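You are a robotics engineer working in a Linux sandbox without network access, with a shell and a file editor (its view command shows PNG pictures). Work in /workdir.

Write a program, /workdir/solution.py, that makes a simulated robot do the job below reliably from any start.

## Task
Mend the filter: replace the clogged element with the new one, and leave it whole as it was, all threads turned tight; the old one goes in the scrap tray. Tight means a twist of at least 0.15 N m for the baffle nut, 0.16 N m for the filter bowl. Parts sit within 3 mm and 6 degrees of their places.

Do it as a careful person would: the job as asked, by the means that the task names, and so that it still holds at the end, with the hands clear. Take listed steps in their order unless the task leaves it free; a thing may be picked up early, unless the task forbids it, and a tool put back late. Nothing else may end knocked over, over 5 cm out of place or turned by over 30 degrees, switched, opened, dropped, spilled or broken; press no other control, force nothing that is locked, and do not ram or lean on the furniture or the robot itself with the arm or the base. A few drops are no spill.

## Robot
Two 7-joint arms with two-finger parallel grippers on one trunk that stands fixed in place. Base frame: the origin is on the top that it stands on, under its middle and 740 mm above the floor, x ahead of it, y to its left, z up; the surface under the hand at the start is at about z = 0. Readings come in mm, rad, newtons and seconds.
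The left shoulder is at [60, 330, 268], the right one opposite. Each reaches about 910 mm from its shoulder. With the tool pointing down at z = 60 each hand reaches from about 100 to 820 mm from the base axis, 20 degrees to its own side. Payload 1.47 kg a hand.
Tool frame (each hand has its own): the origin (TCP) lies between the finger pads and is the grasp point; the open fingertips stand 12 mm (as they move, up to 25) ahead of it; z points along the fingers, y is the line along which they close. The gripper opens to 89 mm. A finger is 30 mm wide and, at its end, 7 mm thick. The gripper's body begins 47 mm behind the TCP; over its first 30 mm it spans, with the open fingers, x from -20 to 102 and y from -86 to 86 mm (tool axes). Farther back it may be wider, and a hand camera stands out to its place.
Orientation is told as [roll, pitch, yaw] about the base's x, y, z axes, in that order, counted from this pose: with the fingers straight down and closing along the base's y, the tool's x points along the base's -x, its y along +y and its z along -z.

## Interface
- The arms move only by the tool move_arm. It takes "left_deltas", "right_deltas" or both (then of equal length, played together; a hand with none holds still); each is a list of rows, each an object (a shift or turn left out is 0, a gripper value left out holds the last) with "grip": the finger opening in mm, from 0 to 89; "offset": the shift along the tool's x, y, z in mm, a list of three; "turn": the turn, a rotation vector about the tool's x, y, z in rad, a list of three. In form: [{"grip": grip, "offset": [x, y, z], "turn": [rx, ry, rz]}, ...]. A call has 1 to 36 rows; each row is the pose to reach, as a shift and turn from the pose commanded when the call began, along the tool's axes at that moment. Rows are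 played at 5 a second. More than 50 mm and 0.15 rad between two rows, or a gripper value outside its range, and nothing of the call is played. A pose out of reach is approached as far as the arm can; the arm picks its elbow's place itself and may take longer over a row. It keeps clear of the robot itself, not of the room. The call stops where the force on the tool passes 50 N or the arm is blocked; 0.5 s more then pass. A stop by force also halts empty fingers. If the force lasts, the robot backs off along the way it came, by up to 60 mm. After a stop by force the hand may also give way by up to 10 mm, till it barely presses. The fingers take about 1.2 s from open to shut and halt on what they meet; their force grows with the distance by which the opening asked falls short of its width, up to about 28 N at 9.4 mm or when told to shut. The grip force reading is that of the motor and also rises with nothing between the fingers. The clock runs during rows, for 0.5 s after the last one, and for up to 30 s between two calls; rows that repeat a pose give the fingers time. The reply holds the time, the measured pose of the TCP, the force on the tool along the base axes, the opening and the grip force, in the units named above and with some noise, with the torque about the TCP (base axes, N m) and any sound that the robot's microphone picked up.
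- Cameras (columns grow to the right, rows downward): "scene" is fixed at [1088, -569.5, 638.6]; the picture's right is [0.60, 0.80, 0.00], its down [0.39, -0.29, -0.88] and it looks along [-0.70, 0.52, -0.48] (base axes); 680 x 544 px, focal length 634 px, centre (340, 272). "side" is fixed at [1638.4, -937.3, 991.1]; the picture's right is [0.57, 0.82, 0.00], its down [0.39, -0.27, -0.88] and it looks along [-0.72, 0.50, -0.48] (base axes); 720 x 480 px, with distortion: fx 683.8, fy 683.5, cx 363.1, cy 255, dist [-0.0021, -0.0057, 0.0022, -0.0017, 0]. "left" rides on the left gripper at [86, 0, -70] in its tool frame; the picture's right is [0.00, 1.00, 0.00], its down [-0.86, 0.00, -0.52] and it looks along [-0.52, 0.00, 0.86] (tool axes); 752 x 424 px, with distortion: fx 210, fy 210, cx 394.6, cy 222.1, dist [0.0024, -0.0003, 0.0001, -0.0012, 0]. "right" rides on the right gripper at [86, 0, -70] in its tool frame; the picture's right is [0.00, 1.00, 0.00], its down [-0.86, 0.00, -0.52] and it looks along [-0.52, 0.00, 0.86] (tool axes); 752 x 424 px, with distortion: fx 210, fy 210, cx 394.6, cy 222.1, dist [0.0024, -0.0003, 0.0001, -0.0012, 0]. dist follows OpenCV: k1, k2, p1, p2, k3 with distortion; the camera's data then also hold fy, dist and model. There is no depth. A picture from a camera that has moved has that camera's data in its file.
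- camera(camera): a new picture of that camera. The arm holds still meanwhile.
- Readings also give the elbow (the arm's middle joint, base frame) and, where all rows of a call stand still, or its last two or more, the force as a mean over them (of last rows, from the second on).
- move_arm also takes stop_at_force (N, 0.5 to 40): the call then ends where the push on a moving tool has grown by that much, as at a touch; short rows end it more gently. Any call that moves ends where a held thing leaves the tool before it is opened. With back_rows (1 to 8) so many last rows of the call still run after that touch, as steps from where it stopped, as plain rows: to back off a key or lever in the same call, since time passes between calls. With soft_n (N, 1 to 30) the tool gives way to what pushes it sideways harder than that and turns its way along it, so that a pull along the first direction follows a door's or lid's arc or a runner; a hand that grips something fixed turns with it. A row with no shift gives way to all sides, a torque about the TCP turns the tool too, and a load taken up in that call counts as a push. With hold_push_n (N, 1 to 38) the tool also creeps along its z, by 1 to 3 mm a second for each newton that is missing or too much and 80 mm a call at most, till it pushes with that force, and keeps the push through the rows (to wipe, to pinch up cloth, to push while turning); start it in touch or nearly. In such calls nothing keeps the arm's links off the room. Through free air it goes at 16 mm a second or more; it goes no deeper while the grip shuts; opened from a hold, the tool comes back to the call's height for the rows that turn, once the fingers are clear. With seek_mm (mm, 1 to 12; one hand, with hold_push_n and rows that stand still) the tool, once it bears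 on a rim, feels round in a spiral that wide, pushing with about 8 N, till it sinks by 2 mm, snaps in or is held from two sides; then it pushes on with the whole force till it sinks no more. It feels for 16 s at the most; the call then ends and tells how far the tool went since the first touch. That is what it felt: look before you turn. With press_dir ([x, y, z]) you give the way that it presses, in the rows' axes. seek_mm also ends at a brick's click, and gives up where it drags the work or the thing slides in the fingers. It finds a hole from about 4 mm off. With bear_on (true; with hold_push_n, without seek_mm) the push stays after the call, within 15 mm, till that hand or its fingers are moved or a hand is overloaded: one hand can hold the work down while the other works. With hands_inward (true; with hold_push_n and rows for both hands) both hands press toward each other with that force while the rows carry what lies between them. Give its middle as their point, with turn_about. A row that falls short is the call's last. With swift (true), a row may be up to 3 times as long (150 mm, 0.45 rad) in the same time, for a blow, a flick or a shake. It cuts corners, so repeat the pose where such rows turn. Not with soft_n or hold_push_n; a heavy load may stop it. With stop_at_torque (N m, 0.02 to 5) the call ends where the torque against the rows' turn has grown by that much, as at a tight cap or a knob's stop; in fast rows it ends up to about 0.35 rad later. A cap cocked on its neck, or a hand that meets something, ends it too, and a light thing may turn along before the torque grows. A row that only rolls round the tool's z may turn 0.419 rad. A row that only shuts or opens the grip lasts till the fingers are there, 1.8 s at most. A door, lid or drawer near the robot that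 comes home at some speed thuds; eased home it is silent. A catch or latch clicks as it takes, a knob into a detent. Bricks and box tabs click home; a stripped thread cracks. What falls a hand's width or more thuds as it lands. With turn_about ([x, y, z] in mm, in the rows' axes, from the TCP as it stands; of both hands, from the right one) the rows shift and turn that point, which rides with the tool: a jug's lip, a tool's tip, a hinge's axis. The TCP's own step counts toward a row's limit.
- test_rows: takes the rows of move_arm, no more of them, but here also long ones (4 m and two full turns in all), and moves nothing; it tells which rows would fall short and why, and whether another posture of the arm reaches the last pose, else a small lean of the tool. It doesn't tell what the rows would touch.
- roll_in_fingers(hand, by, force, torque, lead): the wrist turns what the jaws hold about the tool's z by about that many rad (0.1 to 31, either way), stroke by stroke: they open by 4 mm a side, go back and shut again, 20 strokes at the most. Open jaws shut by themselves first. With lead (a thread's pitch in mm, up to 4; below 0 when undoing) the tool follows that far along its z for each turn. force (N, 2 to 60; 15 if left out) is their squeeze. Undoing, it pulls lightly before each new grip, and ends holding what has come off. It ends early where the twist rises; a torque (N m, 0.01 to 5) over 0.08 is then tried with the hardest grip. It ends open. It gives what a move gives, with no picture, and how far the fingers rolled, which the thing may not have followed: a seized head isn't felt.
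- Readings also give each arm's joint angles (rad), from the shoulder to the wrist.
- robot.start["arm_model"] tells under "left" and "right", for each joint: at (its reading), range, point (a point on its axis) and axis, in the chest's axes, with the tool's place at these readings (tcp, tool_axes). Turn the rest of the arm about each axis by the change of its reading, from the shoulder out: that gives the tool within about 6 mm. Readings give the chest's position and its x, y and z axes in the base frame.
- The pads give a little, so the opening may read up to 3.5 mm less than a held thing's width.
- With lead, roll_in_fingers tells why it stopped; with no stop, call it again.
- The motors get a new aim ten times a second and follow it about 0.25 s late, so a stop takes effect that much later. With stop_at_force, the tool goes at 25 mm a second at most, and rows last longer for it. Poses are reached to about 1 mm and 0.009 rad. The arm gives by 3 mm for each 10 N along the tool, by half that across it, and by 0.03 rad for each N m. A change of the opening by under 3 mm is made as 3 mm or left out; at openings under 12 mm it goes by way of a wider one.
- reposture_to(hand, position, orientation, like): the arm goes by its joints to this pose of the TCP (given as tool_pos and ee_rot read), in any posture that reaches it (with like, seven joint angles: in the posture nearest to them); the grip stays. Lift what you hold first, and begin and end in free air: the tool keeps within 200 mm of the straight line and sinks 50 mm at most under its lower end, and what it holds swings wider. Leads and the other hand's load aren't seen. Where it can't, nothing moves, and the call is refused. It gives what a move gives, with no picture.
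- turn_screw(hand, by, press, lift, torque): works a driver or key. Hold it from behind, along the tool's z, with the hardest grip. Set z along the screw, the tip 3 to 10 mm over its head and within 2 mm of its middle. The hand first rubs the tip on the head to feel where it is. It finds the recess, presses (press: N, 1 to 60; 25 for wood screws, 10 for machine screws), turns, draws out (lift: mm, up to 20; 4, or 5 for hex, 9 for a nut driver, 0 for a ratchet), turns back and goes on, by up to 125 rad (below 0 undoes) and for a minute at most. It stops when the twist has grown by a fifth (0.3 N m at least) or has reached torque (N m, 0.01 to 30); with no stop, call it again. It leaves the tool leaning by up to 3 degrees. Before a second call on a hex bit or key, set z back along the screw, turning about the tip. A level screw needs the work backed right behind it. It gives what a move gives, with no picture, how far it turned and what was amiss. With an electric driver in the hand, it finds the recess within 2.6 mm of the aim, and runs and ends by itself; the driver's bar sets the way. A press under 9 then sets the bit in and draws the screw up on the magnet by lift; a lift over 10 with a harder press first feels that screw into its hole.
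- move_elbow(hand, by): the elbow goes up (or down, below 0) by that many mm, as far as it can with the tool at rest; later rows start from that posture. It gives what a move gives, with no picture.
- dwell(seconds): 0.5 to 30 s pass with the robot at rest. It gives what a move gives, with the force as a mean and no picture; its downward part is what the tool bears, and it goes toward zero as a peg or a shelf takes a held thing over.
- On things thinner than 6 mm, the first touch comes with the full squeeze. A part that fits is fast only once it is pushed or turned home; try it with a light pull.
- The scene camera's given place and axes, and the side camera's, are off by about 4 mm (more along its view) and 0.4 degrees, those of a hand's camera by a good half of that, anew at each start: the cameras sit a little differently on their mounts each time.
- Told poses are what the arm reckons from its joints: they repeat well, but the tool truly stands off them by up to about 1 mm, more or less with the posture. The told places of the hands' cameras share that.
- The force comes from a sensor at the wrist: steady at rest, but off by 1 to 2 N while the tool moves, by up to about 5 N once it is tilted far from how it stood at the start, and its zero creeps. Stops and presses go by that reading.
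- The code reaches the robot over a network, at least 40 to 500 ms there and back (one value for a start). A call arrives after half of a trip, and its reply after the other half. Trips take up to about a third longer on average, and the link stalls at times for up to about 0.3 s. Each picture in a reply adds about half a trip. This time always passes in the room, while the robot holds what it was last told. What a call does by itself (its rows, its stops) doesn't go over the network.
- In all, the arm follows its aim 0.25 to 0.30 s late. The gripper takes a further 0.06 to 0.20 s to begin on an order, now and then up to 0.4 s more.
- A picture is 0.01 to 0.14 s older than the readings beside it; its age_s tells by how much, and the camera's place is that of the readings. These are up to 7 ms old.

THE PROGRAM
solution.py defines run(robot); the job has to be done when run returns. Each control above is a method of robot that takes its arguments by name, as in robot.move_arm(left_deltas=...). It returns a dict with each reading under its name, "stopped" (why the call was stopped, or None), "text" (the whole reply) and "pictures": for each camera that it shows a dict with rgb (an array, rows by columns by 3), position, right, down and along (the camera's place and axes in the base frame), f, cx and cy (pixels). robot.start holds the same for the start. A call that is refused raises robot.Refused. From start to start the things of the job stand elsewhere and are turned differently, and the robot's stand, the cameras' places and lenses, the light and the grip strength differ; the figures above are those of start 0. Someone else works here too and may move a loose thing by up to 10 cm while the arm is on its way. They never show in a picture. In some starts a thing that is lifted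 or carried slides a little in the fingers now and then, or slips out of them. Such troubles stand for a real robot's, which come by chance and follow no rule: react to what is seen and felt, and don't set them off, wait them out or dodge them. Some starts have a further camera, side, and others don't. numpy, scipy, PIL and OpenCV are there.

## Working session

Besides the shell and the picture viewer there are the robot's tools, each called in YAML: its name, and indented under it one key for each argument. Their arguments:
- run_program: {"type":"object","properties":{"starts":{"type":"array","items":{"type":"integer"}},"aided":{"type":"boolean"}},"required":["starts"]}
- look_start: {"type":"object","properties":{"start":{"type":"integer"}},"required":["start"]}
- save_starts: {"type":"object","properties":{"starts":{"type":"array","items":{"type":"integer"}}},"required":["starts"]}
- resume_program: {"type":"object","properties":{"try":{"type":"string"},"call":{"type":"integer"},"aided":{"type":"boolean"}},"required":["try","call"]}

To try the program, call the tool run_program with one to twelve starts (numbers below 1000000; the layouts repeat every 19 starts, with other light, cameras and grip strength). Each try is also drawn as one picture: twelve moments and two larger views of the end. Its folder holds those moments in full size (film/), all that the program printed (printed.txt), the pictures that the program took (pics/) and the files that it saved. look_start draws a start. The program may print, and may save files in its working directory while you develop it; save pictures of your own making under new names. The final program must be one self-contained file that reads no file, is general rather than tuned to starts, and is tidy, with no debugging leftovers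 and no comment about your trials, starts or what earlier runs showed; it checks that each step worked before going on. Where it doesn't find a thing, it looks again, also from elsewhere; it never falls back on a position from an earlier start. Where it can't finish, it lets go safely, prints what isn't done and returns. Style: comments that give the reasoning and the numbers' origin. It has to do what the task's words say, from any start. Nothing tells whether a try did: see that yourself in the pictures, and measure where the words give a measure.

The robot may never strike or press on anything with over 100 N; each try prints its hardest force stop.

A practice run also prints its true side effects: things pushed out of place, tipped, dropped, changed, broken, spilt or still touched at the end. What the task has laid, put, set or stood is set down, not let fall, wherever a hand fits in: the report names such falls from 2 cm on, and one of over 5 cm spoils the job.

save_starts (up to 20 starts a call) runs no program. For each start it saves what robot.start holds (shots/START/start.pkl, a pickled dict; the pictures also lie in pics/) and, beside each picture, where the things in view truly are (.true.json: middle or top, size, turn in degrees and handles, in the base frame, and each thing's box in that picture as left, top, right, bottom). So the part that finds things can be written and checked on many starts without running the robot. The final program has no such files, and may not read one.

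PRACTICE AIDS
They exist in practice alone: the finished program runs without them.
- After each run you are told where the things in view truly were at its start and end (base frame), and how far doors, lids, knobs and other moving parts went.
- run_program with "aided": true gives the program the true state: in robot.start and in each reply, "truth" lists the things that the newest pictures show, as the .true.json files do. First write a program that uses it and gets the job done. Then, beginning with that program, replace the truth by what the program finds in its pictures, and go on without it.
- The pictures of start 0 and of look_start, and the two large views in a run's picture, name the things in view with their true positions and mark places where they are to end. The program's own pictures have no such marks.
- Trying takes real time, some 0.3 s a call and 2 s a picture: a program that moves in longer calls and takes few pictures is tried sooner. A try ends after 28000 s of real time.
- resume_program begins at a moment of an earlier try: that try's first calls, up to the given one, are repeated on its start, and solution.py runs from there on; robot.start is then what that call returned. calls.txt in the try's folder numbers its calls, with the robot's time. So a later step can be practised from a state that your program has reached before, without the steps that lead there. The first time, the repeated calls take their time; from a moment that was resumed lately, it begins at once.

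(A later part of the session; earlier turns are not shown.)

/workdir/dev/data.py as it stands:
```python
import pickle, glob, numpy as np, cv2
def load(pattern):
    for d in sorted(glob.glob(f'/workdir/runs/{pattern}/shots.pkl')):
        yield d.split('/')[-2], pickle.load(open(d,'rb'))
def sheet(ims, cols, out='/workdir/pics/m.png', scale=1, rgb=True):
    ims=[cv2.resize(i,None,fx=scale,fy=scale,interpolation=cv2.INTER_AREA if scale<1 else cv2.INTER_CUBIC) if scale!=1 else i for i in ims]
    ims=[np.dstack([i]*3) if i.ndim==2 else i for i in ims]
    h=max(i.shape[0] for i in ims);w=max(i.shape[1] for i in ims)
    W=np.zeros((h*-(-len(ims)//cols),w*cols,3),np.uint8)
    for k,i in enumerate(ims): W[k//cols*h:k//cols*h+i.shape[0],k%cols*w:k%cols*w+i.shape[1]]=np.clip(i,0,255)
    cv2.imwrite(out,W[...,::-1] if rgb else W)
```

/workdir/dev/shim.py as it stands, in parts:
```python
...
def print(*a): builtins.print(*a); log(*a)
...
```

```bash
cd /workdir
sed -n 292,312p runs/021_start75/log.txt | cut -c1-200; sed -n 534,556p runs/021_start75/log.txt | cut -c1-200; grep -n roll_in runs/021_start75/calls.txt | cut -c1-150; tail -12 runs/021_start75/calls.txt | cut -c1-150; grep height_of runs/021_*/log.txt | cut -c1-150
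```

```text
  531.9 r move [194.2, -48.6, 138.9] roll=3.14 t=-0.00 w=23.6 F=[-0.2, 0.3, -0.1] J=[1.4, -0.3, -0.1] 
  533.2 r move [193.4, -47.9, 133.6] roll=3.14 t=-0.00 w=23.6 F=[0.1, -0.4, 0.7] J=[1.4, -0.3, -0.1] ["stopped in row 4 (right hand): the force on the tool changed by as much as was asked; the command
  534.4 r move [194.1, -48.5, 131.2] roll=3.15 t=0.01 w=23.6 F=[-0.5, 0.3, -0.3] J=[1.4, -0.3, -0.2] ["stopped in row 3 (right hand): the force on the tool changed by as much as was asked; the command
-- touch [193.7, -48.71, 125.0, 4.27, 0.0] 131.0 -> 0.2 cpu 0.0
  599.9 r roll [193.6, -49.3, 128.1] roll=-0.35 t=0.00 w=36.0 F=[0.0, 0.2, -0.2] J=[0.2, 1.0, 0.7] ['fingers rolled: 19.199', 'strokes: 7']
-- roll right baffle nut 31 30 -> (19.2,) cpu 0.0
  662.8 r roll [193.6, -49.8, 125.9] roll=-0.37 t=0.00 w=36.0 F=[-0.4, 0.0, -0.4] J=[0.1, 1.0, 0.7] ['fingers rolled: 15.708', 'strokes: 6']
-- roll right baffle nut 31 30 -> (15.71,) cpu 0.0
  697.3 r roll [193.7, -49.5, 125.2] roll=2.57 t=-0.01 w=36.0 F=[-0.1, 0.1, -0.4] J=[0.7, 0.5, 0.3] ['fingers rolled: 3.194', 'strokes: 4', 'stopped: the twist at the wrist rose to the torque asked fo
-- roll right baffle nut 31 30 -> (3.19,the twist at the wrist rose to the torque asked for) cpu 0.0
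  710.1 r roll [194.0, -49.4, 125.1] roll=2.41 t=-0.01 w=36.0 F=[-0.2, 0.2, -0.4] J=[0.6, 0.5, 0.3] ['fingers rolled: 0.017', 'strokes: 2', 'stopped: the twist at the wrist rose to the torque asked fo
-- roll right baffle nut 6 30 -> (0.02,the twist at the wrist rose to the torque asked for) cpu 0.0
  712.7 r move [193.8, -49.1, 149.4] roll=3.14 t=-0.00 w=36.0 F=[-0.1, 0.2, -0.4] J=[0.8, 0.4, 0.2] 
  714.2 r move [193.8, -49.1, 149.3] roll=3.14 t=0.00 w=12.0 F=[-0.3, 0.2, -0.3] J=[0.8, 0.4, 0.2] 
  715.9 r move [193.4, -48.3, 136.0] roll=3.14 t=0.00 w=12.0 F=[-0.5, -0.4, 0.9] J=[0.8, 0.4, 0.2] ["stopped in row 5 (right hand): the force on the tool changed by as much as was asked; the commanded
-- touch [193.7, -48.71, 125.0, 4.27, 0.0] 135.5 -> 0.5 cpu 0.0
  716.9 r move [193.5, -48.6, 142.2] roll=3.14 t=0.00 w=12.0 F=[-0.1, 0.2, -0.3] J=[0.8, 0.4, 0.2] 
-- height_of right baffle nut [193.7, -48.71, 125.0, 4.27, 0.0] 9 -> 0.5 cpu 0.0
  718.1 r move [194.3, -49.3, 154.6] roll=3.14 t=0.00 w=12.0 F=[-0.2, 0.5, -0.4] J=[0.8, 0.4, 0.2] 
>> mount filter bowl
>> pick right filter bowl _
  1147.0 r move [193.0, -49.7, 157.6] roll=6.64 t=0.00 w=46.4 F=[-0.6, 0.4, -1.0] J=[2.1, -0.9, -0.7] 
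  1154.0 r move [193.9, -49.1, 197.3] roll=3.68 t=0.00 w=46.4 F=[-0.4, 0.2, -1.0] J=[1.5, -0.4, -0.2] 
  1157.0 r move [193.8, -48.6, 204.3] roll=3.14 t=-0.01 w=46.4 F=[-0.5, 0.4, -1.0] J=[1.4, -0.3, -0.1] 
>> put_down right _
-- plan _ 120 58.4 -> [313.7, -48.71, 75.0, 3.98, 0.0] cpu 0.0
  1159.5 r move [313.8, -48.8, 195.8] roll=3.14 t=0.00 w=46.4 F=[-0.4, 0.5, -0.9] J=[1.3, -0.4, -0.1] 
   shot 55
   fit bowl guard [173.93, 110.55, 0.0, 0.0, 0.0] d [0.46, -1.26, 0.0] s=0.52
-- review right None -> False cpu 0.1
  1161.5 r move [313.0, -49.5, 104.7] roll=3.14 t=-0.00 w=46.4 F=[-0.2, 0.2, -0.8] J=[1.2, -0.4, -0.1] 
  1163.9 r move [314.3, -48.1, 76.1] roll=3.14 t=0.00 w=46.4 F=[-0.6, 0.1, 0.1] J=[1.2, -0.4, -0.0] ["stopped in row 9 (right hand): the force on the tool changed by as much as was asked; the commande
-- touch [313.7, -48.71, 75.0, 3.98, 0.0] 75.0 -> 1.1 cpu 0.0
  1165.3 r move [314.3, -48.1, 76.1] roll=3.14 t=0.00 w=58.4 F=[-0.4, 0.4, -0.5] J=[1.2, -0.4, -0.0] 
  1167.5 r move [313.9, -48.6, 195.2] roll=3.14 t=-0.00 w=58.4 F=[-0.2, 0.3, -0.6] J=[1.2, -0.3, -0.1] 
   shot 56
   fit filter bowl [315.16, -47.1, 0.0, 0.0, 0.0] d [0.81, 0.98, 0.0] s=0.56
-- plan _ 35.0 50.8 -> [193.7, -48.71, 125.0, 4.27, 0.0] cpu 0.0
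  1169.6 r move [193.3, -48.8, 159.8] roll=3.14 t=-0.00 w=50.4 F=[-0.2, 0.5, -0.4] J=[1.3, -0.2, -0.1] 
  1171.0 r move [194.3, -49.3, 125.0] roll=3.14 t=-0.00 w=50.4 F=[-0.4, 0.2, -0.4] J=[1.3, -0.2, -0.1] 
  1177.3 r roll [194.1, -49.1, 125.1] roll=3.74 t=-0.00 w=37.6 F=[-0.5, 0.3, -0.6] J=[1.3, -0.2, -0.1] ['fingers rolled: -0.593', 'strokes: 1']
-- roll right baffle nut -0.6 30 -> (0.59,) cpu 0.0
BREAK ['baffle nut', 58.0, (0.14, 0.59, '', 92.0)]
  1178.6 r move [194.1, -49.0, 125.1] roll=3.74 t=-0.00 w=44.4 F=[-0.5, 0.3, -0.7] J=[1.3, -0.2, -0.1] 
46:46 135.2 s roll_in_fingers
47:47 168.4 s roll_in_fingers
69:69 271.8 s roll_in_fingers
70:70 334.9 s roll_in_fingers
71:71 380.3 s roll_in_fingers
186:186 599.9 s roll_in_fingers
187:187 662.8 s roll_in_fingers
188:188 697.3 s roll_in_fingers
189:189 710.1 s roll_in_fingers
258:258 876.4 s roll_in_fingers
259:259 889.5 s roll_in_fingers
315:315 992.1 s roll_in_fingers
317:317 1005.2 s roll_in_fingers
319:319 1018.4 s roll_in_fingers
321:321 1031.6 s roll_in_fingers
323:323 1038.8 s roll_in_fingers
336:336 1126.5 s roll_in_fingers
337:337 1144.8 s roll_in_fingers
353:353 1177.3 s roll_in_fingers
345 1163.9 s move_arm
346 1165.3 s move_arm
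347 1167.5 s move_arm
348 1167.6 s camera
349 1167.8 s test_rows
350 1169.6 s move_arm
351 1171.0 s move_arm
352 1171.1 s camera
353 1177.3 s roll_in_fingers
354 1177.3 s camera
355 1178.6 s move_arm
356 1181.2 s move_arm
runs/021_start57/log.txt:-- height_of right filter bowl [499.58, -57.82, 125.0, 3.7, 0.0] 11 -> -0.4 cpu 0.0
runs/021_start57/log.txt:-- height_of right baffle nut [499.58, -57.82, 125.0, 3.7, 0.0] 9 -> -0.7 cpu 0.0
runs/021_start57/log.txt:-- height_of right baffle nut [499.58, -57.82, 125.0, 3.7, 0.0] 9 -> -0.5 cpu 0.0
runs/021_start57/log.txt:-- height_of right filter bowl [499.58, -57.82, 125.0, 3.7, 0.0] 11 -> -0.5 cpu 0.0
runs/021_start57/log.txt:-- height_of right filter bowl [499.58, -57.82, 125.0, 3.7, 0.0] 11 -> -0.3 cpu 0.0
runs/021_start63/log.txt:-- height_of right filter bowl [193.07, -150.95, 125.0, 4.07, 0.0] 11 -> -0.3 cpu 0.0
runs/021_start63/log.txt:-- height_of right baffle nut [193.07, -150.95, 125.0, 4.07, 0.0] 9 -> -0.4 cpu 0.0
runs/021_start63/log.txt:-- height_of right baffle nut [193.07, -150.95, 125.0, 4.07, 0.0] 9 -> -0.2 cpu 0.0
runs/021_start63/log.txt:-- height_of right filter bowl [193.07, -150.95, 125.0, 4.07, 0.0] 11 -> -0.2 cpu 0.0
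runs/021_start63/log.txt:-- height_of right filter bowl [193.07, -150.95, 125.0, 4.07, 0.0] 11 -> 0.2 cpu 0.0
runs/021_start65/log.txt:-- height_of left filter bowl [600.34, 56.15, 125.0, 2.67, 0.0] 11 -> -0.1 cpu 0.0
runs/021_start65/log.txt:-- height_of left filter bowl [600.34, 56.15, 125.0, 2.67, 0.0] 11 -> 5.9 cpu 0.0
runs/021_start65/log.txt:-- height_of left filter bowl [600.34, 56.15, 125.0, 2.67, 0.0] 11 -> 6.0 cpu 0.0
runs/021_start65/log.txt:-- height_of left baffle nut [600.34, 56.15, 125.0, 2.67, 0.0] 9 -> -0.2 cpu 0.0
runs/021_start74/log.txt:-- height_of left filter bowl [194.05, 50.18, 125.0, 2.02, 0.0] 11 -> -0.2 cpu 0.0
runs/021_start74/log.txt:-- height_of left baffle nut [194.05, 50.18, 125.0, 2.02, 0.0] 9 -> -0.3 cpu 0.0
runs/021_start74/log.txt:-- height_of left baffle nut [194.05, 50.18, 125.0, 2.02, 0.0] 9 -> -0.3 cpu 0.0
runs/021_start74/log.txt:-- height_of left filter bowl [194.05, 50.18, 125.0, 2.02, 0.0] 11 -> -0.1 cpu 0.0
runs/021_start74/log.txt:-- height_of left filter bowl [194.05, 50.18, 125.0, 2.02, 0.0] 11 -> 0.2 cpu 0.0
runs/021_start75/log.txt:-- height_of right filter bowl [193.7, -48.71, 125.0, 4.27, 0.0] 11 -> 0.7 cpu 0.0
runs/021_start75/log.txt:-- height_of right baffle nut [193.7, -48.71, 125.0, 4.27, 0.0] 9 -> 0.3 cpu 0.0
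runs/021_start75/log.txt:-- height_of right baffle nut [193.7, -48.71, 125.0, 4.27, 0.0] 9 -> 0.5 cpu 0.0
runs/021_start75/log.txt:-- height_of right filter bowl [193.7, -48.71, 125.0, 4.27, 0.0] 11 -> 0.7 cpu 0.0
runs/021_start75/log.txt:-- height_of right filter bowl [193.7, -48.71, 125.0, 4.27, 0.0] 11 -> 0.9 cpu 0.0
```

```bash
cd /workdir; cat > solution.py <<'E'
def run(robot):
    def yaw():
        t = [t for t in robot.camera(camera="right").get('truth', []) if t['name'] == 'baffle nut']
        return t[0]['yaw'] if t else None
    print(yaw())
    for tq in (0.05, 0.1, 0.15, 0.22, 0.3, 0.3, 0.4):
        r = robot.roll_in_fingers(hand="right", by=2, force=30, lead=1, torque=tq)
        print(tq, r['fingers rolled'], r['strokes'], r['stopped'], yaw())
    for k in range(3):
        r = robot.roll_in_fingers(hand="right", by=-0.6, force=30, lead=-1, torque=0.14)
        print('undo', r['fingers rolled'], r['strokes'], r['stopped'], yaw())
        r = robot.roll_in_fingers(hand="right", by=2, force=30, lead=1, torque=0.3)
        print('tighten', r['fingers rolled'], r['strokes'], r['stopped'], yaw())
E
```

```text
(no output)
```

resume_program:
  try: "021_start75"
  call: 351
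  aided: true

```text
start 75: the program ran to its end; ended at 1332 s after 27 calls; force stops 0; side effects: none; picture: runs/023_start75/film.png
truly, at the start (base frame, mm): new element middle [194.0, -278.0, 17.0], turned -4.0 degrees; baffle nut middle [193.0, -50.0, 103.0], turned -90.0 degrees; filter bowl middle [193.0, -50.0, 101.0], turned -90.0 degrees; bowl guard middle [193.0, -50.0, 82.0], turned -90.0 degrees; clogged element middle [193.0, -50.0, 79.0], turned -90.0 degrees; filter scrap top [284.0, 227.0, 4.0], turned -55.0 degrees; leaflet middle [501.0, -48.0, 133.0], turned -93.0 degrees; scrap tray middle [284.0, 227.0, 15.0], turned -55.0 degrees
truly, at the end (base frame, mm): new element middle [193.0, -51.0, 79.0], turned 58.0 degrees; baffle nut middle [193.0, -50.0, 103.0], turned 49.0 degrees; filter bowl middle [314.0, -49.0, 51.0], turned -61.0 degrees; bowl guard middle [172.0, 110.0, 32.0], turned -79.0 degrees; clogged element middle [284.0, 229.0, 21.0], turned -104.0 degrees; filter scrap top [284.0, 227.0, 4.0], turned -55.0 degrees; leaflet middle [501.0, -48.0, 133.0], turned -93.0 degrees; scrap tray middle [284.0, 227.0, 15.0], turned -55.0 degrees
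58.0
0.05 0.0 2 the twist at the wrist rose to the torque asked for 63.0
0.1 0.0 2 the twist at the wrist rose to the torque asked for 63.0
0.15 0.017 2 the twist at the wrist rose to the torque asked for 62.0
0.22 0.017 2 the twist at the wrist rose to the torque asked for 61.0
0.3 0.017 2 the twist at the wrist rose to the torque asked for 55.0
0.3 0.017 2 the twist at the wrist rose to the torque asked for 51.0
0.4 2.007 2 None 50.0
undo -0.017 2 the twist at the wrist rose to the torque asked for 50.0
tighten 0.017 2 the twist at the wrist rose to the torque asked for 50.0
undo -0.017 2 the twist at the wrist rose to the torque asked for 50.0
tighten 0.0 2 the twist at the wrist rose to the torque asked for 49.0
undo 0.0 2 the twist at the wrist rose to the torque asked for 49.0
tighten 0.017 2 the twist at the wrist rose to the torque asked for 49.0
```

```bash
cd /workdir
sed -n 425,475p runs/021_start57/log.txt | cut -c1-190; python3 - <<'E'
import sys; sys.path.insert(0,'dev')
from data import *
name, shots = next(load('021_start57'))
for i in range(54,63): print(i, shots[i]['tag'], shots[i]['truth'].get('baffle nut'))
E
```

```text
  711.2 r move [679.6, -98.3, 28.7] roll=3.14 t=0.00 w=49.1 F=[-0.6, -0.2, 0.4] J=[0.4, -0.0, 0.0] 
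  712.8 r move [679.6, -98.5, 28.8] roll=3.14 t=-0.00 w=23.6 F=[-0.8, -0.7, -0.1] J=[0.4, -0.0, 0.0] 
   shot 56
   fit baffle nut [680.49, -98.99, -0.35, 3.5, -0.02] d [0.87, -0.43, -0.15] s=0.42
-- in_hand right -> [0.66, 0.62, 29.15, -1.05] cpu 0.1
  715.2 r move [680.3, -98.5, 142.1] roll=3.14 t=0.00 w=0.0 F=[-1.1, -0.2, -0.1] J=[0.4, -0.0, 0.0] ['stopped in row 9 (right hand): the held thing left the tool; the commanded pose is now t
Setback: the baffle nut slipped out of the fingers.
>> back_off
  716.7 r move [680.3, -98.5, 142.1] roll=3.14 t=0.00 w=14.0 F=[-1.0, -0.1, -0.2] J=[0.4, -0.0, 0.0] 
  719.3 r move [680.3, -98.4, 249.8] roll=3.14 t=0.00 w=14.0 F=[-1.1, -0.3, 0.0] J=[0.4, -0.0, 0.0] 
>> mount baffle nut
>> find_again baffle nut
  720.4 r move [679.6, -98.2, 260.2] roll=3.14 t=0.00 w=70.4 F=[-0.9, -0.3, -0.1] J=[0.4, -0.0, 0.0] 
-- go_to [680.31, -98.36, 237.8] 260 3.14 -> True cpu 0.0
   shot 57
   search baffle nut 8424 [681.43, -98.8, 0.0, 0.0, 0.0] s=0.60
>> pick right baffle nut _
-- plan _ 120 48.8 -> [681.43, -98.8, 29.0, 3.5, 0.0] cpu 0.0
  722.9 r move [681.6, -99.3, 148.8] roll=3.15 t=-0.00 w=48.8 F=[-0.9, -0.6, 0.0] J=[0.4, -0.0, 0.0] 
   shot 58
   fit baffle nut [681.77, -98.63, 0.0, 0.0, 0.0] d [0.34, 0.17, 0.0] s=0.61
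   fit filter bowl [679.6, -258.13, 0.0, 0.0, 0.0] d [0.34, 0.4, 0.0] s=0.54
-- review right baffle nut -> False cpu 0.3
  725.1 r move [682.0, -98.9, 71.3] roll=3.14 t=0.00 w=48.8 F=[-1.0, -0.4, 0.1] J=[0.4, -0.0, 0.0] 
   shot 59
   fit baffle nut [678.54, -98.61, 0.0, 0.0, 0.0] d [-3.23, 0.02, 0.0] s=0.01
   search baffle nut 3637 [638.77, -127.02, 0.0, 0.0, 0.0] s=0.65
Setback: the baffle nut has moved.
>> back_off
  727.4 r move [682.0, -98.9, 71.4] roll=3.14 t=0.00 w=62.8 F=[-1.1, -0.4, 0.1] J=[0.4, -0.0, 0.0] 
  731.2 r move [682.1, -98.1, 249.8] roll=3.14 t=0.00 w=62.8 F=[-0.9, -0.6, 0.1] J=[0.4, -0.0, 0.0] 
>> mount baffle nut
>> pick right baffle nut _
-- plan _ 120 48.8 -> [638.77, -127.02, 29.0, 3.48, 0.0] cpu 0.0
  733.1 r move [637.9, -127.1, 149.2] roll=3.14 t=-0.01 w=48.8 F=[-0.8, -0.6, -0.1] J=[0.3, -0.0, 0.0] 
   shot 60
   fit baffle nut [638.04, -127.64, 0.0, 0.0, 0.0] d [-0.73, -0.62, 0.0] s=0.60
   fit bowl guard [502.67, -257.31, 0.0, 0.0, 0.0] d [1.53, 1.15, 0.0] s=0.13
   search bowl guard 1218 [503.1, -257.27, 0.0, 0.0, 0.0] s=0.14
   fit filter bowl [679.59, -258.14, 0.0, 0.0, 0.0] d [-0.01, -0.01, 0.0] s=0.57
-- review right baffle nut -> False cpu 0.6
  735.6 r move [638.7, -127.1, 70.6] roll=3.14 t=0.00 w=48.8 F=[-0.6, -0.7, 0.3] J=[0.3, -0.0, 0.0] 
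   shot 61
   fit baffle nut [638.58, -127.47, 0.0, 0.0, 0.0] d [0.54, 0.17, 0.0] s=0.60
  737.1 r move [638.5, -127.7, 56.1] roll=3.14 t=0.00 w=48.8 F=[-1.0, 0.0, 0.3] J=[0.3, -0.0, -0.0] 
  739.3 r move [638.7, -127.8, 28.7] roll=3.14 t=0.00 w=48.8 F=[-1.3, -0.1, 0.2] J=[0.3, -0.0, 0.0] 
  741.1 r move [638.7, -127.8, 28.9] roll=3.14 t=0.00 w=23.6 F=[-1.2, 0.0, 0.1] J=[0.3, -0.0, 0.0] 
   shot 62
   fit baffle nut [638.27, -128.5, -0.38, 3.48, -0.01] d [-0.45, -0.74, -0.28] s=0.42
-- in_hand right -> [-0.7, 0.6, 29.28, -0.75] cpu 0.1
  744.1 r move [638.7, -127.6, 149.3] roll=3.14 t=0.00 w=23.6 F=[-0.7, -0.5, -0.2] J=[0.3, -0.0, -0.0] 
54 review {'name': 'baffle nut', 'centre': [681.0, -98.0, 7.0], 'size': [33.0, 31.0, 14.0], 'yaw': 164.0, 'tilt': 0, 'foot_top_z': [0.0, 14.0]}
55 pick {'name': 'baffle nut', 'centre': [681.0, -98.0, 7.0], 'size': [33.0, 31.0, 14.0], 'yaw': 164.0, 'tilt': 0, 'foot_top_z': [0.0, 14.0]}
56 in_hand {'name': 'baffle nut', 'centre': [681.0, -98.0, 7.0], 'size': [33.0, 31.0, 14.0], 'yaw': 164.0, 'tilt': 0, 'foot_top_z': [0.0, 14.0]}
57 find_again {'name': 'baffle nut', 'centre': [682.0, -98.0, 7.0], 'size': [33.0, 31.0, 14.0], 'yaw': 164.0, 'tilt': 0, 'foot_top_z': [0.0, 14.0]}
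58 review {'name': 'baffle nut', 'centre': [682.0, -98.0, 7.0], 'size': [33.0, 31.0, 14.0], 'yaw': 164.0, 'tilt': 0, 'foot_top_z': [0.0, 14.0]}
59 pick {'name': 'baffle nut', 'centre': [638.0, -127.0, 7.0], 'size': [33.0, 31.0, 14.0], 'yaw': 164.0, 'tilt': 0, 'foot_top_z': [0.0, 14.0]}
60 review {'name': 'baffle nut', 'centre': [638.0, -127.0, 7.0], 'size': [33.0, 31.0, 14.0], 'yaw': 164.0, 'tilt': 0, 'foot_top_z': [0.0, 14.0]}
61 pick {'name': 'baffle nut', 'centre': [638.0, -127.0, 7.0], 'size': [33.0, 31.0, 14.0], 'yaw': 164.0, 'tilt': 0, 'foot_top_z': [0.0, 14.0]}
62 in_hand {'name': 'baffle nut', 'centre': [639.0, -128.0, 7.0], 'size': [33.0, 31.0, 14.0], 'yaw': 163.0, 'tilt': 0, 'foot_top_z': [0.0, 14.0]}
```

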